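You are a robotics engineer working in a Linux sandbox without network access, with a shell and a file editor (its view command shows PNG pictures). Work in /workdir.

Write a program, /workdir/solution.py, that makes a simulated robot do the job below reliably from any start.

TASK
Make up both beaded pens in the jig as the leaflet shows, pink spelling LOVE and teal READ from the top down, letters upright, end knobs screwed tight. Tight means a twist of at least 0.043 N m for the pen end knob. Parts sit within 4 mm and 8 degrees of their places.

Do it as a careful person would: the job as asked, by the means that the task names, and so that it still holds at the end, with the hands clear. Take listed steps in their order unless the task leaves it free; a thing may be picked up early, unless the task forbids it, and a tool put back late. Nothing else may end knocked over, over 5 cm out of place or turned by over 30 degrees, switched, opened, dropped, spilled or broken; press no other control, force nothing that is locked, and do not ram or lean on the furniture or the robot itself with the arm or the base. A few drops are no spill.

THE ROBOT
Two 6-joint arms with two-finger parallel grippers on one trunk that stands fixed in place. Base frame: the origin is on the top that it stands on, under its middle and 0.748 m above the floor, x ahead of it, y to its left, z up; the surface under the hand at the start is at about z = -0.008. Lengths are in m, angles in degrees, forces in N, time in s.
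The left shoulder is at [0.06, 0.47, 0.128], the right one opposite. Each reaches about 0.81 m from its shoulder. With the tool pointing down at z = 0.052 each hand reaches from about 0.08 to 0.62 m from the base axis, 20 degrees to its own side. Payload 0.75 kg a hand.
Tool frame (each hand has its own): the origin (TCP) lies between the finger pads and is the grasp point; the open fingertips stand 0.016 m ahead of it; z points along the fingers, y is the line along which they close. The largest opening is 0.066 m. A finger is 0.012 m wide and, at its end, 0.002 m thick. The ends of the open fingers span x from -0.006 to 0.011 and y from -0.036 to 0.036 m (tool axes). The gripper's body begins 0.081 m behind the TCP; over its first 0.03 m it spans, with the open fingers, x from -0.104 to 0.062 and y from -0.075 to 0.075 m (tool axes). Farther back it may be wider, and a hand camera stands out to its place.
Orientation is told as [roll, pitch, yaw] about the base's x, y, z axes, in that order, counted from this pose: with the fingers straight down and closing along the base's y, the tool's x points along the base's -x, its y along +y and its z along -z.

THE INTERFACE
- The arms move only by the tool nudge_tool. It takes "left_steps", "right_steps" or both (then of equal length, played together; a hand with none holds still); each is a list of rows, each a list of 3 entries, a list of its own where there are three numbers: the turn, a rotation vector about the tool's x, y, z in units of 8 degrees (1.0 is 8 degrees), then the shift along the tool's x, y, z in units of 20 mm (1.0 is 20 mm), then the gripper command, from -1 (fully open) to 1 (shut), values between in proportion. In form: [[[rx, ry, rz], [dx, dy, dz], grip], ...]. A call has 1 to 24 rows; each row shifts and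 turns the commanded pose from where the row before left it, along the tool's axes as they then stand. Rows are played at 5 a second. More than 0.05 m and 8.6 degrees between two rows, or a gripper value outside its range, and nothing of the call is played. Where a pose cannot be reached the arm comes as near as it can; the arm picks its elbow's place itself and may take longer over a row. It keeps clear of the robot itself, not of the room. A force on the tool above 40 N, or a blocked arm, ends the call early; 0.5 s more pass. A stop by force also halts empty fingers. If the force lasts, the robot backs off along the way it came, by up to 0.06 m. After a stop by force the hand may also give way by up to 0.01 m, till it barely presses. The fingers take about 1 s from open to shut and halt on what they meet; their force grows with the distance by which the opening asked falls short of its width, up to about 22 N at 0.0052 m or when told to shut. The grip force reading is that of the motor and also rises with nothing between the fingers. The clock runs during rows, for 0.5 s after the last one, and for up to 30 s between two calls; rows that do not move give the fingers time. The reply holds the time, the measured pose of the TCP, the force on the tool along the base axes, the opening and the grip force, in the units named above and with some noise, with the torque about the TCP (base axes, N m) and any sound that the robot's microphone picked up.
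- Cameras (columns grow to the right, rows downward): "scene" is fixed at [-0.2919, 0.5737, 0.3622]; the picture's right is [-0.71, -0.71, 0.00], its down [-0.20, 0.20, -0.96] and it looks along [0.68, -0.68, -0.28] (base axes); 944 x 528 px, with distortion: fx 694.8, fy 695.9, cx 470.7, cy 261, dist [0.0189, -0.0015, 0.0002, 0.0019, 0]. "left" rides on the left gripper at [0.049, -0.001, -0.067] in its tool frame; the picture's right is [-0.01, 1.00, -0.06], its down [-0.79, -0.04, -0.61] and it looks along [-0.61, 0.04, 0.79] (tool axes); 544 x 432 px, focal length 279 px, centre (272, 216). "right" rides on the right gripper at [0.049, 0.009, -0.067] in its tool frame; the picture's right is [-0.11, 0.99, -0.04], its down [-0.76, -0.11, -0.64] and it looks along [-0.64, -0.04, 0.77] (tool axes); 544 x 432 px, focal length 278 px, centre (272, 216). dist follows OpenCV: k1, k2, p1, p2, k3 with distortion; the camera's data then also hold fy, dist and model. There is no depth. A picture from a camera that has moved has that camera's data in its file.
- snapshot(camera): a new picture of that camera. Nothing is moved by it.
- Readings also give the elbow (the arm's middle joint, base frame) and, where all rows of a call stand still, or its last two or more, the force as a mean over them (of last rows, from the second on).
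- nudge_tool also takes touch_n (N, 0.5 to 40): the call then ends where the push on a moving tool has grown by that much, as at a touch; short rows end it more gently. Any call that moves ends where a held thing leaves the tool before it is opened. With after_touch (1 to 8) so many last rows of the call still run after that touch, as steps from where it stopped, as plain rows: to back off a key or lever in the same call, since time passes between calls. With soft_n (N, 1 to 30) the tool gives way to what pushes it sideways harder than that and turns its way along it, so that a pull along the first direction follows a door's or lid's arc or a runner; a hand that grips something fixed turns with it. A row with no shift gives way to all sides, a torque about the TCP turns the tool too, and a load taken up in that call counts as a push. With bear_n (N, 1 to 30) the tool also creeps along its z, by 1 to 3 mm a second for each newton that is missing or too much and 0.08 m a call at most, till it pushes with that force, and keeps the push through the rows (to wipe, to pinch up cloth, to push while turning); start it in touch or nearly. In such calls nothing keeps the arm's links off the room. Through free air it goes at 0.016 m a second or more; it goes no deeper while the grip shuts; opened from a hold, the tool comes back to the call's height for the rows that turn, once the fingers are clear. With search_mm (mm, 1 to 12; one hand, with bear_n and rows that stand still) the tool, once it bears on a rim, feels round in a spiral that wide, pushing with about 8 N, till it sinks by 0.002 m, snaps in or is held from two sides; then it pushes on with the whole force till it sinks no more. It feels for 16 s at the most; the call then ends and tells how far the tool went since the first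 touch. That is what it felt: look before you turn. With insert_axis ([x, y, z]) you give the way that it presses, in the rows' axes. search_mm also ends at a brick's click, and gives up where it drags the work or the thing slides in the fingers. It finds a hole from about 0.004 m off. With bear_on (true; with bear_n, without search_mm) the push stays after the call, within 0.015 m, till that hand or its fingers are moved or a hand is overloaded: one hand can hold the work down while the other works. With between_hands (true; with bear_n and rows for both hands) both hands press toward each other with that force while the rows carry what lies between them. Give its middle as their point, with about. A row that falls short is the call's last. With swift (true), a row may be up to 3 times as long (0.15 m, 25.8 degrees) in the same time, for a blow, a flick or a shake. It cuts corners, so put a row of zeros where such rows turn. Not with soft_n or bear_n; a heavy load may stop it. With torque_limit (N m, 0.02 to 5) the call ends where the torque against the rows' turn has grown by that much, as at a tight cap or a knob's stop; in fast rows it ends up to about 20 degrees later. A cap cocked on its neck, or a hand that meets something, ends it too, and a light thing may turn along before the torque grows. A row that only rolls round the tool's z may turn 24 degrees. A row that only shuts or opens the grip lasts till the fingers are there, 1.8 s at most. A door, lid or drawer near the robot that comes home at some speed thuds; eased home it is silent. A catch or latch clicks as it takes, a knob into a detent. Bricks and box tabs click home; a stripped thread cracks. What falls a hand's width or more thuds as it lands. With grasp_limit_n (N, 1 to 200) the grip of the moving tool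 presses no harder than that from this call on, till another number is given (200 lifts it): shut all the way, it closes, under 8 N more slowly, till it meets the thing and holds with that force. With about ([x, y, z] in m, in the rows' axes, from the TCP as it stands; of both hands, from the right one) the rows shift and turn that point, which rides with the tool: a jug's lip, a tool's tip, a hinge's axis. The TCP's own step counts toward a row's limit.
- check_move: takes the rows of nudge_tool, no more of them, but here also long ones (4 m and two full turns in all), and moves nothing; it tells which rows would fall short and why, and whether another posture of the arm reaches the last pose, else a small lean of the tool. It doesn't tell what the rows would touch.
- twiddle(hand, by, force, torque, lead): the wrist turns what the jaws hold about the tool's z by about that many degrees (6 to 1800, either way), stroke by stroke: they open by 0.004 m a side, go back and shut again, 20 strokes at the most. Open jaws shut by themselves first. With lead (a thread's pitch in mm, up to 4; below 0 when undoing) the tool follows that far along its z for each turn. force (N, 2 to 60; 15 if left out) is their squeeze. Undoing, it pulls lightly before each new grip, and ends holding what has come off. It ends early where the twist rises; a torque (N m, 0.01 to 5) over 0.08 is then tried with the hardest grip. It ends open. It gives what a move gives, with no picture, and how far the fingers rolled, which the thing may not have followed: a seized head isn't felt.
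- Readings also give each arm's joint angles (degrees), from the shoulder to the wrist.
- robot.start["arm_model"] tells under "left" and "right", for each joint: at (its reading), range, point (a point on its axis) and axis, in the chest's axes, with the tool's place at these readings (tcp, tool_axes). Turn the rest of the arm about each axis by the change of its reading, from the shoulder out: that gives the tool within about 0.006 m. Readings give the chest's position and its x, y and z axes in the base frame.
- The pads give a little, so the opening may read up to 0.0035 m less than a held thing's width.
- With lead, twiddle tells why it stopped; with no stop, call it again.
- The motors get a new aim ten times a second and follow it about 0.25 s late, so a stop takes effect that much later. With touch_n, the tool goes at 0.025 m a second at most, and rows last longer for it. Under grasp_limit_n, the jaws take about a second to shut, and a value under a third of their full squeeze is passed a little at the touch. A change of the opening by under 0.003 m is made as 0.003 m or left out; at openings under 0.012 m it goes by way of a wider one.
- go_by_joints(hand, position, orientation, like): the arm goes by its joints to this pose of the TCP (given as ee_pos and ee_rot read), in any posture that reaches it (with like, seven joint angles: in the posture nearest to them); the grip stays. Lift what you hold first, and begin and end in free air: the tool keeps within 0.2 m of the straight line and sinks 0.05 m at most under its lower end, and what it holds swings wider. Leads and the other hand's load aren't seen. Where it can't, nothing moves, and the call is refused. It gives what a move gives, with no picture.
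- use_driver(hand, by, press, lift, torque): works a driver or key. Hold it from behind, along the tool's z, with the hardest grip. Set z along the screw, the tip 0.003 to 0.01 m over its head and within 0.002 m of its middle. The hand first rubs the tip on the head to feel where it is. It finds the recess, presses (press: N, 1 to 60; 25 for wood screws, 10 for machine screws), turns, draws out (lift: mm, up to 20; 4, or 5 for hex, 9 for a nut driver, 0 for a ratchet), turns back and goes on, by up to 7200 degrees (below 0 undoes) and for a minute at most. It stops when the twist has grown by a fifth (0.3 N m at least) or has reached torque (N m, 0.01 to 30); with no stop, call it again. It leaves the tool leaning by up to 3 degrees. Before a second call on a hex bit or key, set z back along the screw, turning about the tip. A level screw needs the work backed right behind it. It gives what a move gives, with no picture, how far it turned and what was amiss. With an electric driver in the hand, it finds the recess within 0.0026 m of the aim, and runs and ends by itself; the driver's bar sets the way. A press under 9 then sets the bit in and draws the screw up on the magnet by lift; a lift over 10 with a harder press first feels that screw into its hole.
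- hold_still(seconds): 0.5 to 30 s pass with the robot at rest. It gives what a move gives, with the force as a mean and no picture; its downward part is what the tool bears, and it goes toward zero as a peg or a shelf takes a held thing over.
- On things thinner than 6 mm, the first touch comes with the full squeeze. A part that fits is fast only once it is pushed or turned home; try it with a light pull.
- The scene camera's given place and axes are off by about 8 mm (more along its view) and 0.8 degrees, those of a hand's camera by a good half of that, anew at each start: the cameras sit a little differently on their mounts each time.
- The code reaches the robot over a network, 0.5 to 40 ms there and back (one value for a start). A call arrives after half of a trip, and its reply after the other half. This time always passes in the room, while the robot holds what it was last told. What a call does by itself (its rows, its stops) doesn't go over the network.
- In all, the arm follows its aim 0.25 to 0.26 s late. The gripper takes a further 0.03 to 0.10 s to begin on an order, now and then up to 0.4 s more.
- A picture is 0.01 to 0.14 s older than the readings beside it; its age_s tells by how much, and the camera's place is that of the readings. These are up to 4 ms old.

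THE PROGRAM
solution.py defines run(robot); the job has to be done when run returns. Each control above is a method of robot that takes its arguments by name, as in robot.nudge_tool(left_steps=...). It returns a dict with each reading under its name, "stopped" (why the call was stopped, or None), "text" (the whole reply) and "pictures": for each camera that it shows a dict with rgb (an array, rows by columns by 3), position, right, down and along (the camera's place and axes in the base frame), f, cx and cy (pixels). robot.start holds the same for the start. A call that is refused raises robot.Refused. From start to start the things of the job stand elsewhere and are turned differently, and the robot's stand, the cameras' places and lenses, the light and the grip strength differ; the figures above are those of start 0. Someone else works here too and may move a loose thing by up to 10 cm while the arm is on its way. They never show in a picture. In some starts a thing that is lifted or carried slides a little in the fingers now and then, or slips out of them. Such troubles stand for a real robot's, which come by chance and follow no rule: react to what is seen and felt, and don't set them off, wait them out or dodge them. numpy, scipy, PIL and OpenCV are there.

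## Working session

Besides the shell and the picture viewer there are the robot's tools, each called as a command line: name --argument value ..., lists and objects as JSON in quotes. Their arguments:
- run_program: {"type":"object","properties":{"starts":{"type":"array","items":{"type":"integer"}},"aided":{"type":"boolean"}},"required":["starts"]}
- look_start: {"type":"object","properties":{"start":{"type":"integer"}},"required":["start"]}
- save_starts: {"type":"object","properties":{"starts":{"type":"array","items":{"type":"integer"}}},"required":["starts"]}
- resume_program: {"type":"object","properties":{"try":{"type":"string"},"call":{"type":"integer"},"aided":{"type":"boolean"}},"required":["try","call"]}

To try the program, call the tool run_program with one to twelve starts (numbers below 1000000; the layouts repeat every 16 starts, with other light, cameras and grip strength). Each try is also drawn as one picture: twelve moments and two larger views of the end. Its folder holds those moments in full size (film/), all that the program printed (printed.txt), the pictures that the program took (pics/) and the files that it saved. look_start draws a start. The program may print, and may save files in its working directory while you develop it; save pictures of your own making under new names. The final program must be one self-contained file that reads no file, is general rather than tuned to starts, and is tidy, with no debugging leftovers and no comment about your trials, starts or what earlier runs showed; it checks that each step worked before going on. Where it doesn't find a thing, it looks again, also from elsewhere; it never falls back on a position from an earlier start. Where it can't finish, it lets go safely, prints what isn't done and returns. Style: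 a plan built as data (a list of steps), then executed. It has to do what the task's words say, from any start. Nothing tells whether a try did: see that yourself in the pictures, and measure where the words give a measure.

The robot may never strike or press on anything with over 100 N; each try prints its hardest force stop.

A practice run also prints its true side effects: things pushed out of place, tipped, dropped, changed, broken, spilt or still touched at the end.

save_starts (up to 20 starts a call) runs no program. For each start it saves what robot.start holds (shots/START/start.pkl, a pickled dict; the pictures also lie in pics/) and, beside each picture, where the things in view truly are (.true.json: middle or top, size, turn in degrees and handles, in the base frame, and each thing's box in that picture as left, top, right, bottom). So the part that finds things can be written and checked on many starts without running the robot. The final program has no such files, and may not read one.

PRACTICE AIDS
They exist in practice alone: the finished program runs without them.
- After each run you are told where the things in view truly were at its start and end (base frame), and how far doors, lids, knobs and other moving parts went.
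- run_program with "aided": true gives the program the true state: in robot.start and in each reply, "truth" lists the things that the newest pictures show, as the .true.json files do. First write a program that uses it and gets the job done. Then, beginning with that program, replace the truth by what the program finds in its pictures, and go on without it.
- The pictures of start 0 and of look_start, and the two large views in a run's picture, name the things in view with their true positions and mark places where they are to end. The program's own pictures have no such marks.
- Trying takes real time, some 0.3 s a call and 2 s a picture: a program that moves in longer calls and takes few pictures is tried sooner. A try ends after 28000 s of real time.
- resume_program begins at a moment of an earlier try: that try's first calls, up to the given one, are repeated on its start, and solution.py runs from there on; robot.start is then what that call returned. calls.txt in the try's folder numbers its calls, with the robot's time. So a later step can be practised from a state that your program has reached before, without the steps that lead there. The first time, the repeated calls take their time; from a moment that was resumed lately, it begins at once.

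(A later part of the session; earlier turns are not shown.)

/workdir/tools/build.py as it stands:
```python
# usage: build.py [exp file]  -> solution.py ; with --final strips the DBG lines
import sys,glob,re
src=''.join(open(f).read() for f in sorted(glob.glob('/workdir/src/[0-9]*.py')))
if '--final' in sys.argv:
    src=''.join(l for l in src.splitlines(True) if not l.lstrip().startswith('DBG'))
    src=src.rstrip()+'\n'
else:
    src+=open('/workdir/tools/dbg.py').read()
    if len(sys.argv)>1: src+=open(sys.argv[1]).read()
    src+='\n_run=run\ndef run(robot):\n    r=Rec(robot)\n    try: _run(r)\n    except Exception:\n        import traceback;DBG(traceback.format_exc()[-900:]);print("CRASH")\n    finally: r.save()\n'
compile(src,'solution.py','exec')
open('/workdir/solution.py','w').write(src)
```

run_program --starts '[166,162,169,116,126,139]' --aided true

```text
start 166: the program ran to its end; ended at 549 s after 321 calls; force stops 0; side effects: none; picture: runs/047_start166/film.png
truly, at the start (base frame, m): pink pen barrel middle [0.141, 0.126, 0.018], turned -52.0 degrees; white letter bead middle [0.227, -0.018, 0.007], turned 79.0 degrees; purple letter bead middle [0.254, 0.024, 0.007], turned 49.0 degrees; orange letter bead middle [0.422, 0.073, 0.007], turned -79.0 degrees; red letter bead middle [0.282, -0.234, 0.007], turned -93.0 degrees; teal pen barrel middle [0.183, 0.15, 0.018], turned -52.0 degrees; green letter bead middle [0.313, -0.153, 0.007], turned -66.0 degrees; yellow letter bead middle [0.365, -0.236, 0.007], turned 163.0 degrees; white letter bead middle [0.409, -0.217, 0.007], turned 40.0 degrees; blue letter bead middle [0.184, 0.027, 0.007], turned 49.0 degrees; pen end knob middle [0.27, 0.14, 0.008],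 turned -104.0 degrees; pen end knob middle [0.493, 0.25, 0.008], turned 157.0 degrees; pen rest middle [0.153, 0.153, 0.007], turned -60.0 degrees; flower type block middle [0.281, 0.448, 0.011], turned -126.0 degrees; leaflet middle [0.592, -0.055, 0.135], turned -87.0 degrees; letter b type block middle [0.34, 0.466, 0.011], turned -81.0 degrees
truly, at the end (base frame, m): pink pen barrel middle [0.342, 0.057, 0.096], turned 31.0 degrees; white letter bead middle [0.227, -0.018, 0.007], turned 79.0 degrees; purple letter bead middle [0.254, 0.024, 0.007], turned 49.0 degrees; orange letter bead middle [0.158, -0.041, 0.007], turned 60.0 degrees; red letter bead middle [0.282, -0.234, 0.007], turned -93.0 degrees; teal pen barrel middle [0.344, -0.03, 0.096], turned 90.0 degrees; green letter bead middle [0.313, -0.153, 0.007], turned -66.0 degrees; yellow letter bead middle [0.365, -0.236, 0.007], turned 163.0 degrees; white letter bead middle [0.409, -0.217, 0.007], turned 40.0 degrees; blue letter bead middle [0.184, 0.027, 0.007], turned 49.0 degrees; pen end knob middle [0.27, 0.14, 0.008], turned -104.0 degrees; letter i type block middle [0.218, 0.475, 0.01], turned -55.0 degrees; letter s type block middle [0.271, 0.538, 0.01], turned -49.0 degrees; flower type block middle [0.281, 0.448, 0.011], turned -126.0 degrees; letter b type block middle [0.34, 0.466, 0.011], turned -81.0 degrees; letter e type block middle [0.393, 0.543, 0.011], turned -62.0 degrees
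free the orange O bead (pink pen): the orange O bead is no longer where it was

start 162: the program ran to its end; ended at 440 s after 245 calls; force stops 0; side effects: none; picture: runs/047_start162/film.png
truly, at the start (base frame, m): pink pen barrel middle [0.239, 0.155, 0.016], turned -71.0 degrees; white letter bead middle [0.233, -0.02, 0.005], turned -25.0 degrees; purple letter bead middle [0.355, 0.077, 0.005], turned -45.0 degrees; orange letter bead middle [0.309, -0.203, 0.005], turned -48.0 degrees; red letter bead middle [0.225, 0.035, 0.005], turned 146.0 degrees; teal pen barrel middle [0.288, 0.167, 0.016], turned -71.0 degrees; green letter bead middle [0.178, -0.296, 0.005], turned -179.0 degrees; yellow letter bead middle [0.47, -0.057, 0.005], turned 92.0 degrees; white letter bead middle [0.221, -0.255, 0.005], turned 143.0 degrees; blue letter bead middle [0.448, -0.306, 0.005], turned 155.0 degrees; pen end knob middle [0.453, 0.069, 0.006], turned -109.0 degrees; pen end knob middle [0.461, 0.177, 0.006], turned -59.0 degrees; heart type block middle [0.391, 0.464, 0.008], turned -47.0 degrees; letter i type block middle [0.337, 0.519, 0.009], turned -85.0 degrees; letter s type block middle [0.324, 0.444, 0.009], turned -77.0 degrees; letter e type block middle [0.468, 0.424, 0.008], turned -50.0 degrees
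truly, at the end (base frame, m): pink pen barrel middle [0.361, -0.04, 0.092], turned 27.0 degrees; white letter bead middle [0.233, -0.02, 0.005], turned -25.0 degrees; purple letter bead middle [0.355, 0.077, 0.005], turned -45.0 degrees; orange letter bead middle [0.309, -0.203, 0.005], turned -48.0 degrees; red letter bead middle [0.225, 0.035, 0.005], turned 146.0 degrees; teal pen barrel middle [0.358, -0.126, 0.092], turned -33.0 degrees; green letter bead middle [0.178, -0.296, 0.005], turned -179.0 degrees; yellow letter bead middle [0.47, -0.057, 0.005], turned 92.0 degrees; white letter bead middle [0.221, -0.255, 0.005], turned 143.0 degrees; blue letter bead middle [0.448, -0.306, 0.005], turned 155.0 degrees; pen end knob middle [0.453, 0.069, 0.006], turned -109.0 degrees; pen end knob middle [0.461, 0.177, 0.006], turned -59.0 degrees; letter x type block middle [0.279, 0.524, 0.008], turned -110.0 degrees; letter l type block middle [0.273, 0.455, 0.008], turned -37.0 degrees; letter i type block middle [0.337, 0.519, 0.009], turned -85.0 degrees; letter s type block middle [0.324, 0.444, 0.009], turned -77.0 degrees

start 169: the program ran to its end; ended at 720 s after 407 calls; force stops 0; side effects: none; picture: runs/047_start169/film.png
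truly, at the start (base frame, m): pink pen barrel middle [0.138, 0.139, 0.012], turned 96.0 degrees; white letter bead middle [0.369, -0.241, 0.002], turned 147.0 degrees; purple letter bead middle [0.316, 0.112, 0.002], turned -164.0 degrees; orange letter bead middle [0.488, -0.283, 0.002], turned -51.0 degrees; red letter bead middle [0.412, 0.111, 0.002], turned -78.0 degrees; teal pen barrel middle [0.184, 0.152, 0.012], turned 96.0 degrees; green letter bead middle [0.373, -0.363, 0.002], turned -6.0 degrees; yellow letter bead middle [0.166, -0.288, 0.002], turned 125.0 degrees; white letter bead middle [0.254, -0.03, 0.002], turned 176.0 degrees; blue letter bead middle [0.426, -0.239, 0.002], turned -45.0 degrees; pen end knob middle [0.326, 0.211, 0.003], turned -77.0 degrees; pen end knob middle [0.374, 0.074, 0.003], turned 24.0 degrees; letter b type block middle [0.383, 0.427, 0.006], turned -47.0 degrees; heart type block middle [0.381, 0.513, 0.006], turned -70.0 degrees; letter e type block middle [0.457, 0.464, 0.006], turned -107.0 degrees; letter s type block middle [0.319, 0.495, 0.006], turned -104.0 degrees
truly, at the end (base frame, m): pink pen barrel middle [0.351, 0.001, 0.091], turned -93.0 degrees; white letter bead middle [0.369, -0.241, 0.002], turned 147.0 degrees; purple letter bead middle [0.316, 0.112, 0.002], turned -164.0 degrees; orange letter bead middle [0.488, -0.283, 0.002], turned -51.0 degrees; red letter bead middle [0.412, 0.111, 0.002], turned -78.0 degrees; teal pen barrel middle [0.346, -0.087, 0.091], turned -33.0 degrees; green letter bead middle [0.373, -0.363, 0.002], turned -6.0 degrees; yellow letter bead middle [0.166, -0.288, 0.002], turned 125.0 degrees; white letter bead middle [0.254, -0.03, 0.002], turned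 176.0 degrees; blue letter bead middle [0.426, -0.239, 0.002], turned -45.0 degrees; pen end knob middle [0.326, 0.211, 0.003], turned -77.0 degrees; pen end knob middle [0.374, 0.074, 0.003], turned 24.0 degrees; letter l type block middle [0.263, 0.481, 0.006], turned -66.0 degrees; letter x type block middle [0.261, 0.559, 0.006], turned -136.0 degrees; letter i type block middle [0.246, 0.43, 0.006], turned -110.0 degrees; letter s type block middle [0.319, 0.495, 0.006], turned -104.0 degrees
seat the pink barrel (pink pen): it does not go into its socket
seat the pink barrel (pink pen): it does not go into its socket

start 116: the program ran to its end; ended at 563 s after 350 calls; force stops 0; side effects: none; picture: runs/047_start116/film.png
truly, at the start (base frame, m): pink pen barrel middle [0.281, 0.126, 0.01], turned 83.0 degrees; white letter bead middle [0.433, -0.151, 0.001], turned -36.0 degrees; purple letter bead middle [0.462, -0.226, 0.001], turned -148.0 degrees; orange letter bead middle [0.424, -0.198, 0.001], turned -47.0 degrees; red letter bead middle [0.457, -0.09, 0.001], turned -52.0 degrees; teal pen barrel middle [0.325, 0.117, 0.011], turned -98.0 degrees; green letter bead middle [0.408, -0.288, 0.001], turned 65.0 degrees; yellow letter bead middle [0.278, -0.012, 0.001], turned 68.0 degrees; white letter bead middle [0.471, -0.128, 0.001], turned -130.0 degrees; blue letter bead middle [0.302, -0.092, 0.001], turned -114.0 degrees; pen end knob middle [0.42, -0.116, 0.002], turned -136.0 degrees; pen end knob middle [0.527, 0.114, 0.002], turned 34.0 degrees; pen rest middle [0.305, 0.126, 0.001], turned -97.0 degrees; flower type block middle [0.362, 0.283, 0.005], turned -48.0 degrees; letter b type block middle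 [0.428, 0.325, 0.005], turned -50.0 degrees; letter i type block middle [0.296, 0.347, 0.006], turned -125.0 degrees
truly, at the end (base frame, m): pink pen barrel middle [0.36, -0.09, 0.082], turned -96.0 degrees; white letter bead middle [0.197, -0.041, 0.001], turned -31.0 degrees; purple letter bead middle [0.462, -0.226, 0.001], turned -148.0 degrees; orange letter bead middle [0.157, -0.001, 0.001], turned 0.0 degrees; teal pen barrel middle [0.351, -0.169, 0.081], turned -36.0 degrees; green letter bead middle [0.408, -0.288, 0.001], turned 65.0 degrees; yellow letter bead middle [0.278, -0.012, 0.001], turned 68.0 degrees; blue letter bead middle [0.302, -0.092, 0.001], turned -114.0 degrees; type chase middle [0.426, 0.636, 0.002], turned -53.0 degrees; letter b type block middle [0.428, 0.325, 0.005], turned -50.0 degrees; spacing bar middle [0.341, 0.813, 0.001], turned -94.0 degrees; spacing bar middle [0.387, 0.808, 0.001], turned -98.0 degrees
seat the teal barrel (teal pen): the left hand bears on something

start 126: the program ran to its end; ended at 494 s after 251 calls; force stops 0; side effects: none; picture: runs/047_start126/film.png
truly, at the start (base frame, m): pink pen barrel middle [0.297, 0.114, 0.01], turned -89.0 degrees; white letter bead middle [0.406, 0.003, -0.001], turned -30.0 degrees; purple letter bead middle [0.444, -0.337, -0.001], turned -44.0 degrees; orange letter bead middle [0.356, -0.014, -0.001], turned 26.0 degrees; red letter bead middle [0.333, -0.443, -0.001], turned -135.0 degrees; teal pen barrel middle [0.34, 0.101, 0.01], turned -87.0 degrees; green letter bead middle [0.213, -0.025, -0.001], turned 38.0 degrees; yellow letter bead middle [0.33, -0.331, -0.001], turned 127.0 degrees; white letter bead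 middle [0.306, -0.166, -0.001], turned 88.0 degrees; blue letter bead middle [0.411, -0.044, -0.001], turned -74.0 degrees; pen end knob middle [0.45, -0.037, -0.001], turned 44.0 degrees; pen end knob middle [0.422, 0.252, -0.001], turned 148.0 degrees; pen rest middle [0.323, 0.119, 0.0], turned -105.0 degrees; flower type block middle [0.254, 0.305, 0.003], turned -60.0 degrees; leaflet middle [0.608, -0.122, 0.134], turned -84.0 degrees; letter b type block middle [0.316, 0.351, 0.003], turned -68.0 degrees
truly, at the end (base frame, m): pink pen barrel middle [0.352, -0.064, 0.076], turned -25.0 degrees; white letter bead middle [0.406, 0.003, -0.001], turned -30.0 degrees; purple letter bead middle [0.444, -0.337, -0.001], turned -44.0 degrees; orange letter bead middle [0.356, -0.014, -0.001], turned 26.0 degrees; red letter bead middle [0.333, -0.443, -0.001], turned -135.0 degrees; teal pen barrel middle [0.358, -0.142, 0.076], turned -25.0 degrees; green letter bead middle [0.213, -0.025, -0.001], turned 38.0 degrees; yellow letter bead middle [0.33, -0.331, -0.001], turned 127.0 degrees; white letter bead middle [0.306, -0.166, -0.001], turned 88.0 degrees; blue letter bead middle [0.411, -0.044, -0.001], turned -74.0 degrees; pen end knob middle [0.45, -0.037, -0.001], turned 44.0 degrees; pen end knob middle [0.422, 0.252, -0.001], turned 148.0 degrees; heart type block middle [0.339, 0.433, 0.003], turned -98.0 degrees; letter r type block middle [0.382, 0.506, 0.003], turned -73.0 degrees; letter b type block middle [0.316, 0.351, 0.003], turned -68.0 degrees; letter e type block middle [0.398, 0.429, 0.003], turned -131.0 degrees

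start 139: the program ran to its end; ended at 552 s after 308 calls; force stops 0; side effects: none; picture: runs/047_start139/film.png
truly, at the start (base frame, m): pink pen barrel middle [0.358, 0.234, 0.011], turned -168.0 degrees; white letter bead middle [0.413, 0.028, 0.0], turned -67.0 degrees; purple letter bead middle [0.399, -0.076, 0.0], turned 27.0 degrees; orange letter bead middle [0.386, -0.004, 0.0], turned -20.0 degrees; red letter bead middle [0.336, -0.252, 0.0], turned 61.0 degrees; teal pen barrel middle [0.406, 0.251, 0.011], turned 151.0 degrees; green letter bead middle [0.25, 0.084, 0.0], turned -129.0 degrees; yellow letter bead middle [0.394, 0.099, 0.0], turned 117.0 degrees; white letter bead middle [0.311, 0.098, 0.0], turned 59.0 degrees; blue letter bead middle [0.351, -0.319, 0.0], turned 56.0 degrees; pen end knob middle [0.442, 0.009, 0.001], turned -62.0 degrees; pen rest middle [0.379, 0.258, 0.001], turned -69.0 degrees; leaflet middle [0.59, 0.016, 0.128], turned -90.0 degrees; flower type block middle [0.278, 0.433, 0.005], turned -119.0 degrees; letter b type block middle [0.34, 0.476, 0.006], turned -76.0 degrees
truly, at the end (base frame, m): pink pen barrel middle [0.343, 0.05, 0.078], turned -88.0 degrees; white letter bead middle [0.413, 0.028, 0.0], turned -67.0 degrees; purple letter bead middle [0.399, -0.076, 0.0], turned 27.0 degrees; orange letter bead middle [0.202, 0.002, 0.0], turned -79.0 degrees; red letter bead middle [0.336, -0.252, 0.0], turned 61.0 degrees; teal pen barrel middle [0.346, -0.027, 0.078], turned -28.0 degrees; green letter bead middle [0.25, 0.084, 0.0], turned -129.0 degrees; yellow letter bead middle [0.394, 0.099, 0.0], turned 117.0 degrees; white letter bead middle [0.311, 0.098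, 0.0], turned 59.0 degrees; blue letter bead middle [0.351, -0.319, 0.0], turned 56.0 degrees; pen end knob middle [0.442, 0.009, 0.001], turned -62.0 degrees; pen end knob middle [0.088, 0.174, 0.001], turned 137.0 degrees; pen rest middle [0.378, 0.257, 0.001], turned -70.0 degrees
```

```bash
cd /workdir && python tools/build.py --final; for d in runs/047_start*; do echo "== ${d: -3}"; sed -n '/LAID/,$p' $d/dbg.txt | grep -h "LAID\|close in\|TROUBLE\|Error" | sed 's/^#[0-9]* *//; s/close in [0-9.]* /c/' | cut -c1-100 | tr '\n' ' '; echo; done
```

```text
== 116
LAID [0.201 0.04 0.002] -0.004 c[0.2 0.04 0.001] c[0.2 0.04 0.] c[0.332 0.143 0.009] c[0.333 0.144 0.011] LAID [0.198 0.042 0.002] -0.004 c[0.198 0.042 -0.] c[0.198 0.042 -0.001] TROUBLE seat the teal barrel (teal pen) the left hand bears on something c[0.198 0.042 0.001] c[0.198 0.042 0.001] 
== 126
LAID [0.16 -0.04 -0.] -0.006 c[0.16 -0.041 -0.] c[0.16 -0.041 -0.001] c[0.345 0.122 0.011] c[0.345 0.122 0.011] LAID [0.161 -0.039 -0.] -0.006 c[0.16 -0.04 -0.001] c[0.16 -0.04 -0.001] 
== 139
LAID [0.16 0.039 0.001] -0.005 c[0.16 0.039 0.001] c[0.16 0.039 0.001] c[0.395 0.275 0.013] c[0.395 0.275 0.012] LAID [0.161 0.039 0.001] -0.005 c[0.16 0.039 0.001] c[0.16 0.039 0.001] 
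== 162
LAID [0.16 -0.039 0.005] -0.002 c[0.16 -0.039 0.005] c[0.16 -0.039 0.005] c[0.278 0.194 0.016] c[0.278 0.194 0.016] LAID [0.161 -0.04 0.006] -0.002 c[0.16 -0.04 0.005] c[0.161 -0.04 0.005] 
== 166
LAID [0.16 -0.12 0.007] 0.001 c[0.16 -0.121 0.007] c[0.16 -0.121 0.007] c[0.172 0.175 0.02] c[0.172 0.175 0.02] LAID [0.16 -0.121 0.008] 0.001 c[0.159 -0.121 0.006] c[0.16 -0.121 0.006] 
== 169
LAID [0.2 -0. 0.002] -0.004 c[0.201 -0. 0.003] c[0.2 -0. 0.003] TROUBLE seat the pink barrel (pink pen) it does not go into its socket c[0.204 -0.001 0.004] c[0.204 -0.001 0.003] TROUBLE seat the pink barrel (pink pen) it does not go into its socket c[0.201 -0.001 0.004] c[0.201 -0.001 0.003] c[0.178 0.179 0.013] c[0.178 0.18 0.013] LAID [0.2 -0. 0.003] -0.004 c[0.2 -0. 0.003] c[0.2 -0. 0.003] 
```

```bash
cd /workdir && ls && ls src old tools && md5sum solution.py && wc -l solution.py src/*.py && ls -d */ | head -30
```

```text
exp
old
pics
runs
shots
solution.py
src
start0
tools
v
old:
kin0.py
src_028
src_030
src_034b
src_037
src_040
src_043
src_046
t1.py
vis0.py

src:
10_geom.py
20_shapes.py
30_vision.py
35_parts.py
37_rod.py
40_arm.py
50_calib.py
60_bench.py
65_table.py
70_hands.py
80_job.py

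tools:
a1.py
a2.py
build.py
c1.py
dbg.py
drawlay.py
e.py
e2.py
ed.py
ev.py
ev2.py
ev3.py
f1.py
fin.py
g.sh
hue.py
hue2.py
j.py
j1.py
j2.py
j3.py
kn.py
ky.py
kz.py
lay.py
layouts.pkl
lib.py
ln.py
m.py
mkcrops.py
mklay.py
p.py
recal.py
s.py
t1.py
t10.py
t11.py
t12.py
t13.py
t14.py
t15.py
t16.py
t17.py
t18.py
t19.py
t2.py
t20.py
t21.py
t22.py
t23.py
t24.py
t25.py
t26.py
t27.py
t3.py
t30.py
t31.py
t32.py
t33.py
t34.py
t4.py
t40.py
t41.py
t42.py
t43.py
t44.py
t5.py
t6.py
t7.py
t8.py
t9.py
tq.py
tr.py
ecc93fe627ce23d80bcd2d656bd22994  solution.py
  2242 solution.py
   153 src/10_geom.py
   151 src/20_shapes.py
   202 src/30_vision.py
   281 src/35_parts.py
    41 src/37_rod.py
   189 src/40_arm.py
   109 src/50_calib.py
   206 src/60_bench.py
   211 src/65_table.py
   318 src/70_hands.py
   405 src/80_job.py
  4508 total
exp/
old/
pics/
runs/
shots/
src/
start0/
tools/
v/
```

```bash
cd /workdir && cat src/65_table.py
```

```text
# ---------------------------------------------------------------- the loose parts

LOOKALIKES = {Kind("knob", "gold"): (Kind("bead", "yellow", "A"), Kind("bead", "orange", "O"))}
SURE = {"bead": 0.68, "knob": 0.68, "barrel": 0.55}     # the mark that close views must give
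# Places on and behind the jig (in its frame) that a sweep over the table does not show.
NOOKS = MM * np.array([[0, 0, 21], [20, 68, 21], [20, -68, 21], [50, 28, 8], [50, -28, 8]])


@dataclass(eq=False)
class Part:
    kind: Kind
    pose: np.ndarray
    mark: float

    @property
    def place(self):
        return self.pose[:3, 3]

    def balls(self, pose=None):
        """Middles and radii of balls that cover the part."""
        pen = [(z, 7 if abs(z) < 40 else 3) for z in range(-48, 105, 10)]
        heights, radii = MM * np.array(pen if self.kind.form == "barrel" else [(0, 10.5)]).T
        return carry(self.pose if pose is None else pose, np.outer(heights, EZ)), radii

    def gap(self, point):
        middles, radii = self.balls()
        return (norm(middles[:, :2] - point[:2], axis=1) - radii).min()


class Table:
    """Keeps track of the parts that are still to be used."""

    def __init__(self, bench, kinds):
        self.bench, self.kinds = bench, list(kinds)
        self.overview, self.parts, self.doubtful = [], [], []

    def level_under(self, place):
        """The height of the jig's plate if a place is over it, else that of the table."""
        local = carry(inv(self.bench.jig), place)
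        on_plate = np.array_equal(local[:2], np.clip(local, *PLATE)[:2])
        return self.bench.level + on_plate * self.bench.size * PLATE[1, 2]

    def scene(self, view, place=np.zeros(3)):
        """A view with the mask of where the jig leaves what lies level with a place in sight."""
        jig, tops = self.bench.jig, self.bench.tops
        hulls = [carry(jig, PLATE_HULL)] * int(self.level_under(place) == self.bench.level)
        for paint, y in SOCKET_Y.items():
            pen = prism_corners(polygon(14 * MM, 6), SOCKET_TOP, tops[paint])
            hulls += [carry(jig @ shift(y * EY), hull) for hull in (SOCKET_HULL, pen)]
        return view, view.clear(hulls)

    def survey(self, views, tilts=(0,)):
        """Lists what looks like the parts; the surest kinds claim their places first."""
        self.overview = scenes = [self.scene(view) for view in views]
        self.parts, self.doubtful = [], []
        for kind in sorted(dict.fromkeys(self.kinds),
                           key=lambda kind: (kind.paint == "white", kind.form == "knob")):
            found = []
            for mark, pose in sightings(scenes, kind, self.bench.level, self.bench.size, tilts):
                if mark > 0.35 and all(part.gap(pose[:3, 3]) > 3 * MM for part in self.parts):
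                    found.append(Part(kind, pose, mark))
                    share = self.measure(found[-1], showing(scenes, kind, pose) or scenes)
                    astray = max(norm(pose[:3, 3] - self.bench.jig[:3, 3]) - 0.35, 0)
                    found[-1].mark = 0.6 * mark + 0.4 * share - astray
            found.sort(key=lambda part: -part.mark)
            self.parts += found[:self.kinds.count(kind)]
            self.doubtful += found[self.kinds.count(kind):]

    def measure(self, part, scenes):
        """Sets a part's pose by its edges in some views; gives the share of them that is found."""
        sights = [sight_of(view, part.kind, clear) for view, clear in scenes]
        if part.kind.form != "barrel":
            shows_heading = part.kind.form == "bead" or on_side(part.pose)
            sigma = [4, 4, 0.5, 0.1, 0.1, 10 if shows_heading else 0.1]
            part.pose, fit = fit_pose(sights, part.pose, sigma, reaches=(5, 4, 3, 3, 2, 2))
            return fit.share()
        sigma = [5, 5, 5, 1, 6, 0.1]
        part.pose, fit = fit_pose(sights, part.pose, sigma, part.pose, (8, 6, 4, 3, 2, 2))
        part.pose = max((part.pose, part.pose @ turn("y", np.pi)),
                        key=lambda pen: find_rod_end(scenes, pen, 0.06, np.full(3, 2 * MM))[1])
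        return fit.share()

    def things(self, but=None, cores=False):
        """Balls that cover the other parts, or only their cores if a finger may brush them."""
        balls = [part.balls() for part in self.parts if part is not but]
        if not balls:
            return None
        middles, radii = (np.concatenate(column) for column in zip(*balls))
        return middles, radii / (2 if cores else 1)

    def outlooks(self, place):
        """Cost, arm, tool pose and ray of the ways to see a place aslant and past the jig."""
        bench = self.bench
        for arm, distance, lean, aside in itertools.product(
                bench.arms, (0.16, 0.2, 0.25), (20, 35, 5, -10), range(-90, 91, 30)):
            pose = arm.aimed_at(place, distance, arm.bearing(place) + aside * DEG, lean * DEG)
            if bench.can_be(arm, pose, 0.01, opening=0.05):
                ray = pose[:3, :3] @ GAZE
                past = bench.jig_gap(place - np.outer(np.arange(0.02, distance, 0.005), ray)).min()
                cost = (max(12 - past / MM, 0) + 50 * distance + abs(lean - 23) / 10
                        + abs(aside) / 90 + 5 * norm(place - shoulder(arm.hand)))
                yield cost, arm, pose, ray

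    def look_at(self, place):
        """Two scenes of a place, from different sides where that can be done."""
        def cost(pair):
            apart = angle_between(pair[0][3], pair[1][3])
            return pair[0][0] + pair[1][0] - 12 * min(apart, 30 * DEG)

        pairs = [pair for pair in itertools.combinations_with_replacement(self.outlooks(place), 2)
                 if pair[0][1] is pair[1][1]]
        scenes = []
        for _, arm, pose, _ in min(pairs, default=(), key=cost):
            self.bench.go(arm, pose, 0.05)
            scenes.append(self.scene(arm.look(), place))
        return scenes

    def examine(self, kind, pose, scenes):
        """The way of lying at about this place that agrees best with close views."""
        scenes, place, ways = showing(scenes, kind, pose) or scenes, pose[:3, 3], []
        for tilt in {"barrel": (0,), "bead": (0, 90), "knob": (0, 90, 180)}[kind.form]:
            poses = [pose] if kind.form == "barrel" else list(
                ways_to_lie(kind, place, self.level_under(place), self.bench.size, (tilt,)))
            rough = max((judge(view, kind, poses, clear, 4 * MM) for view, clear in scenes),
                        key=lambda result: result[0])
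            part = Part(kind, rough[1], 0)
            share = self.measure(part, scenes)
            for flip in (0, np.pi)[:1 + (kind.form == "bead")]:
                way = part.pose @ turn("x", flip)
                alike = np.mean([judge(view, kind, [way], clear, MM)[0] for view, clear in scenes])
                mark = 0.7 * alike + 0.3 * share - 0.04 * (tilt_of(way) > 45 * DEG)
                if kind.form == "bead":
                    mark = 0.5 * mark + 0.5 * reading(scenes, kind, way)
                DBG("  examine", kind, round(tilt_of(way) / DEG), part.place, alike, share, mark) if mark > 0.7 or tilt + flip == 0 else 0
                ways.append(Part(kind, way, mark))
        return max(ways, key=lambda part: part.mark)

    def confirm(self, kind, place):
        """The part of a kind that close views show at or near a place, or None."""
        scenes, level = self.look_at(place), self.level_under(place)
        found = sightings(scenes, kind, level, self.bench.size, (0, 90))
        found.sort(key=lambda sighting: max(norm(sighting[1][:3, 3] - place), 0.025))
        for mark, pose in found:
            if mark < 0.42 or self.level_under(pose[:3, 3]) != level:
                continue
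            part, close = self.examine(kind, pose, scenes), scenes
            if part.mark > SURE[kind.form] - 0.18 and norm((part.place - place)[:2]) > 0.035:
                close = self.look_at(part.place) or scenes
                part = self.examine(kind, part.pose, close)
            rivals = (self.examine(rival, part.pose, close) for rival in LOOKALIKES.get(kind, ()))
            DBG("confirm", kind, part.place, tilt_of(part.pose) / DEG, part.mark)
            if part.mark > SURE[kind.form] and all(rival.mark < SURE["bead"] for rival in rivals):
                return part
        return None

    def places_to_look(self, kind, order):
        """Where a part was last seen, then whatever looks like it on the table, and the jig."""
        for aside in (None, (0, 0), (0.04, 0.07), (-0.04, -0.08)):
            if aside:
                views = [view for arm in self.bench.arms for view in self.bench.sweep(arm, aside)]
                self.survey(views, (0, 90))
            for guess in (sorted((part for part in self.parts if part.kind == kind), key=order)
                          + [part for part in self.doubtful if part.kind == kind][:4]):
                yield guess.place
                for known in (self.parts, self.doubtful):
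                    known[:] = [part for part in known if part is not guess]
            if aside:
                yield from carry(self.bench.jig, NOOKS)

    def find(self, kind, order):
        """Looks for a part of a kind; of like parts, that with the lowest order comes first."""
        for place in self.places_to_look(kind, order):
            part = self.confirm(kind, place)
            if part:
                self.parts = [other for other in self.parts if other.gap(part.place) > 0
                              and not (other.kind == kind and other.gap(place) < 0)] + [part]
                self.bench.open_places.append(part.place.copy())
                return part
        raise Trouble(f"the {kind} was not found")

    def bare(self, spot, scenes):
        """Whether these views show nothing but table round a spot."""
        grid = spot + MM * np.mgrid[-32:33:1.5, -32:33:1.5, :1].reshape(3, -1).T
        busy = []
        for view, clear in scenes:
            pixels = view.pixels(grid)
            if sample(clear, pixels).mean() > 0.9:
                slope = norm([sample(image, pixels) for image in view.slopes], axis=(0, 2))
                busy.append(np.mean(slope > 0.08 * np.median(sample(view.rgb, pixels))))
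        return min(busy, default=1) < 0.004

    def has_room(self, part, pose):
        """Whether a part laid down at this pose is clear of other things from end to end."""
        middles, _ = part.balls(pose)
        gaps = [other.gap(point) for other in self.parts if other is not part for point in middles]
        return min(*gaps, *self.bench.jig_gap(middles), 1) > 0.018 and (
            part.kind.form != "barrel" or self.bare(carry(pose, 0.08 * EZ), self.overview))

    def free_spots(self):
        """Places to put a part down, those that both arms reach first."""
        bench = self.bench
        spots = [np.array([x, y, bench.level]) for x in np.arange(0.16, 0.41, 0.04)
                 for y in np.arange(-0.32, 0.33, 0.04)]
        for spot in sorted(spots, key=lambda spot: norm(spot - [0.2, bench.jig[1, 3] / 4, 0])):
            local = carry(inv(bench.jig), spot)
            if (norm(local - np.clip(local, *PLATE)) > 0.06
                    and all(part.gap(spot) > 0.035 for part in self.parts)
                    and self.bare(spot, self.overview)):
                yield spot
```

```bash
cd /workdir && cat src/20_shapes.py && grep -n "def ways_to_lie" -A22 src/35_parts.py && grep -n "def fit_pose" -A40 src/35_parts.py
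```

```text
# ---------------------------------------------------------------- shapes
# Sizes are nominal: the whole set is larger or smaller by one factor, measured on the jig.

SOCKET_Y = {"pink": 42 * MM, "teal": -42 * MM}
SOCKET_TOP = 55.3 * MM
SOCKET_RADIUS = 13.8 * MM
PLATE = MM * np.array([[-41.4, -79.3, 0], [33.0, 79.3, 13.5]])
BEAD_EDGE, BEAD_HOLE = 14.6 * MM, 2.68 * MM
KNOB_RADIUS, KNOB_HEIGHT = 7.55 * MM, 17 * MM
ROD_RADIUS = 2 * MM
PEN_REST = 10 * MM                             # the rest that the barrels lie on
PEN_SEAT = 65 * MM                             # a seated barrel's middle, above the table
PEN_TOP = 178 * MM                             # a finished pen's top, above the table
COLLAR_END, ROD_END = 37.5 * MM, 104 * MM      # along a pen from its barrel's middle
LABEL_X, LABEL_HALF = -30.85 * MM, MM * np.array([6.95, 22.85])


def rectangle(low, high):
    return np.array([[low[0], low[1]], [high[0], low[1]], [high[0], high[1]], [low[0], high[1]]])


def polygon(radius, corners, centre=(0, 0)):
    angles = np.arange(corners) * 2 * np.pi / corners
    return np.c_[np.cos(angles), np.sin(angles)] * radius + centre


def prism_corners(outline, bottom, top):
    return np.array([[*point, z] for point in outline for z in (bottom, top)])


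def sides_of(outline):
    """Start, end and outward normal of each side of an anticlockwise polygon."""
    return [(a, b, unit(np.array([b[1] - a[1], a[0] - b[0], 0])))
            for a, b in zip(outline, np.roll(outline, -1, 0))]


def level_edges(outline, z, faces):
    """Edges round a polygon; faces(normal) gives the normals of the faces that meet there."""
    return [([*a, z], [*b, z], *faces(normal)) for a, b, normal in sides_of(outline)]


def upright_edges(outline, bottom, top):
    sides = sides_of(outline)
    return [([*a, bottom], [*a, top], normal, sides[i - 1][2])
            for i, (a, _, normal) in enumerate(sides)]


class Faceted:
    """A shape of straight edges, each given by its ends and the normals of its two faces."""

    def __init__(self, edges, step, margin=0.0, creases=1.0):
        rows = []
        for a, b, first, second in np.array(edges, float):
            count = max(1, round(norm(b - a) / step))
            for t in margin + (1 - 2 * margin) * (np.arange(count) + 0.5) / count:
                rows.append([a + t * (b - a), unit(b - a), first, second])
        self.points, self.tangents, self.first, self.second = np.swapaxes(rows, 0, 1)
        self.creases = creases

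    def outline(self, eye):
        """Edge points seen from eye: places, tangents, outward (on the rim) and weights."""
        sight = unit(eye - self.points)
        facing = np.c_[(sight * self.first).sum(1), (sight * self.second).sum(1)]
        rim = facing.min(1) < 0
        weight = np.where(rim, 1.0, self.creases) * (facing.max(1) > 0.12)
        return self.points, self.tangents, (self.first + self.second) * rim[:, None], weight


class Convex:
    """A convex shape given by its corners, with edges that may be seen on its faces."""

    def __init__(self, corners, count, markings=None):
        self.corners, self.count, self.markings = corners, count, markings
        self.middle = corners.mean(0)

    def outline(self, eye):
        seen = carry(inv(frame(eye, self.middle - eye, np.array([0.5, 0.7, 0.2]))), self.corners)
        flat = seen[:, :2] / seen[:, 2:]
        loop = cv2.convexHull(np.float32(1000 * flat), returnPoints=False).ravel()
        loop = np.r_[loop, loop[0]]
        run = np.r_[0, np.cumsum(norm(np.diff(flat[loop], axis=0), axis=1))]
        at = np.interp((np.arange(self.count) + 0.5) / self.count * run[-1], run, range(len(run)))
        first, second = self.corners[loop[at.astype(int)]], self.corners[loop[at.astype(int) + 1]]
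        points = first + (second - first) * (at % 1)[:, None]
        outward = unit(np.cross(second - first, points - eye))
        rim = (points, np.cross(outward, unit(points - eye)), outward, np.ones(self.count))
        if self.markings is None:
            return rim
        return tuple(np.concatenate(pair) for pair in zip(rim, self.markings.outline(eye)))


def turned(profile, corners=24):
    """Corners of a shape turned about z from a profile of (radius, height) in mm."""
    return MM * np.vstack([np.c_[polygon(radius, corners), np.full(corners, height)]
                           for radius, height in profile])


def bead_shape(edge=BEAD_EDGE, rounding=0.9 * MM, hole=BEAD_HOLE):
    """A cube with rounded edges and a hole along z, about its middle."""
    signs = np.array(list(itertools.product((1, -1), repeat=3)))
    corner = edge / 2 + rounding * (unit(np.maximum(signs[:-1], 0)) - 1)
    mouths = [side for up in (1, -1) for side in
              level_edges(polygon(hole, 14), up * edge / 2, lambda n: (up * EZ, up * EZ))]
    return Convex((signs[:, None] * corner).reshape(-1, 3), 48, Faceted(mouths, 1.0))


def finger_shape(side):
    """The edges by which a finger's end stands out in its own camera."""
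    near, tip, tip_in, tip_far, far = MM * np.array(
        [[14.3, 14.99, -14], [8.3, 1.73, 16], [8.3, -0.06, 16], [-1.53, -0.06, 16.1],
         [-12.39, 2.97, -14]]) * [1, side, 1]
    toward_camera = unit(np.array([0.55, 0, -0.8]))
    edges = [(a, b, toward_camera + 0.1 * outward, 0.1 * outward - toward_camera)
             for a, b, outward in ((near, tip, EX + side * EY), (tip_in, tip_far, -side * EY),
                                   (tip_far, far, -side * EY))]
    return Faceted(edges, 2 * MM, margin=0.06)


def finger_hulls(width):
    """Convex pieces (corner points, tool frame) that cover both fingers."""
    sections = MM * np.array([
        [[8.4, -0.1, 16], [8.4, 1.8, 16], [-1.6, -0.1, 16.1], [-1.6, 1.8, 16]],
        [[17.6, 4.5, -30], [17.6, 22.1, -30], [-18.2, 4.5, -30], [-18.2, 22, -30]],
        [[31, 6, -48], [31, 28, -48], [-29, 7, -58], [-29, 28, -58]]])
    return [(np.vstack(sections[i:i + 2]) + width / 2 * EY) * [1, side, 1]
            for side in (1, -1) for i in (0, 1)]


def socket_shape():
    outer = polygon(SOCKET_RADIUS, 6)
    edges = (level_edges(outer, SOCKET_TOP, lambda n: (EZ, n))
             + level_edges(outer, PLATE[1, 2], lambda n: (n, -EZ))
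             + upright_edges(outer, PLATE[1, 2], SOCKET_TOP)
             + level_edges(polygon(9.4 * MM, 6), SOCKET_TOP, lambda n: (EZ, EZ)))
    return Faceted(edges, 3 * MM, margin=0.1, creases=0.6)


BEAD = bead_shape()
KNOB = Convex(turned([(7.2, -8.5), (7.55, -8), (7.55, 4), (6.6, 6), (4.2, 7.7), (1.5, 8.5)]), 48)
BARREL = Convex(turned([(5.3, -34), (7, -30), (7, 33)], 6), 90)
FINGERS = {side: finger_shape(side) for side in (1, -1)}
SOCKET = socket_shape()
SOCKET_HULL = prism_corners(polygon(SOCKET_RADIUS, 6), PLATE[1, 2], SOCKET_TOP)
PLATE_HULL = prism_corners(rectangle(*PLATE), *PLATE[:, 2])
PLATE_SHAPE = Faceted(level_edges(rectangle(*PLATE), PLATE[1, 2], lambda n: (EZ, n))
                      + level_edges(rectangle(*PLATE), 0, lambda n: (n, -EZ)),
                      4 * MM, margin=0.04, creases=0)
LABEL = Faceted(level_edges(rectangle(-LABEL_HALF, LABEL_HALF), PLATE[1, 2],
                            lambda n: (EZ + 0.01 * n, 0.01 * n - EZ)), 3 * MM, margin=0.05)


208:def ways_to_lie(kind, place, level, size, tilts=(0, 90, 180), step=15):
209-    for tilt in tilts:
210-        for heading in range(0, 360 if tilt == 90 else 90 if kind.form == "bead" else 1, step):
211-            yield lying(kind, place, heading * DEG, tilt * DEG, level, size)
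212-
213-
214-def fitting_colours(view, kind, pose, clear):
215-    """From 0 to 1: whether a part's plain surface shows its paint, with bare table round it."""
216-    corner, body, ink = sketch(view, kind, pose)
217-
218-    def share(paint, region):
219-        region = region * window(clear, corner, body.shape[::-1]) > 0.8
220-        painted = window(view.tint(paint), corner, body.shape[::-1])[region]
221-        return (painted.sum() + 2) / (len(painted) + 2)
222-
223-    plain = "deep gold" if kind.paint == "gold" else kind.paint
224-    return (min(1, share(plain, cv2.erode(body - ink, np.ones((2, 2)))) / 0.6)
225-            * min(1, 0.7 + 0.5 * share("white", 1 - cv2.dilate(body, np.ones((5, 5))))))
226-
227-
228-def judge(view, kind, poses, clear, within):
229-    """The best of some poses of a part on the table, with a mark from 0 to 1."""
230-    score, pose = match_part(view, kind, poses, clear, within)
176:def fit_pose(sights, pose, sigma, axes=np.eye(4), reaches=(4, 3, 2, 2), prior=None):
177-    """Sets shapes that share a pose onto their edges, starting from that pose.
178-
179-    sigma tells how far it may shift (mm) from prior along these axes and turn (degrees).
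180-    """
181-    cameras = [inv(sight.view.pose) for sight in sights]
182-    pivot = frame(pose[:3, 3], axes[:3, 2], axes[:3, 0])
183-    rest = inv(pivot) @ pose
184-    offset = np.zeros(3) if prior is None else carry(inv(pivot), prior[:3, 3])
185-    fit = fit_shapes(sights, lambda x: [camera @ pivot @ screw(x) @ rest for camera in cameras],
186-                     np.zeros(6), np.repeat([MM, DEG], 3) * sigma, reaches, np.r_[offset, 0, 0, 0])
187-    return pivot @ screw(fit.x) @ rest, fit
188-
189-
190-def sight_of(view, kind, clear):
191-    return Sight(view, kind.shape, clear, None if kind.paint == "white" else kind.paint)
192-
193-
194-def lying(kind, place, heading, tilt, level, size):
195-    """The pose of a part that rests on a level with its axis tilted toward a heading."""
196-    pose = turn("z", heading) @ turn("y", tilt) @ turn("z", 90 * DEG) @ scaled(size)
197-    return shift([*place[:2], level - carry(pose, kind.shape.corners)[:, 2].min()]) @ pose
198-
199-
200-def tilt_of(pose):
201-    return angle_between(pose[:3, 2], EZ)
202-
203-
204-def on_side(pose):
205-    return 45 * DEG < tilt_of(pose) < 135 * DEG
206-
207-
208-def ways_to_lie(kind, place, level, size, tilts=(0, 90, 180), step=15):
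209-    for tilt in tilts:
210-        for heading in range(0, 360 if tilt == 90 else 90 if kind.form == "bead" else 1, step):
211-            yield lying(kind, place, heading * DEG, tilt * DEG, level, size)
212-
213-
214-def fitting_colours(view, kind, pose, clear):
215-    """From 0 to 1: whether a part's plain surface shows its paint, with bare table round it."""
216-    corner, body, ink = sketch(view, kind, pose)
```

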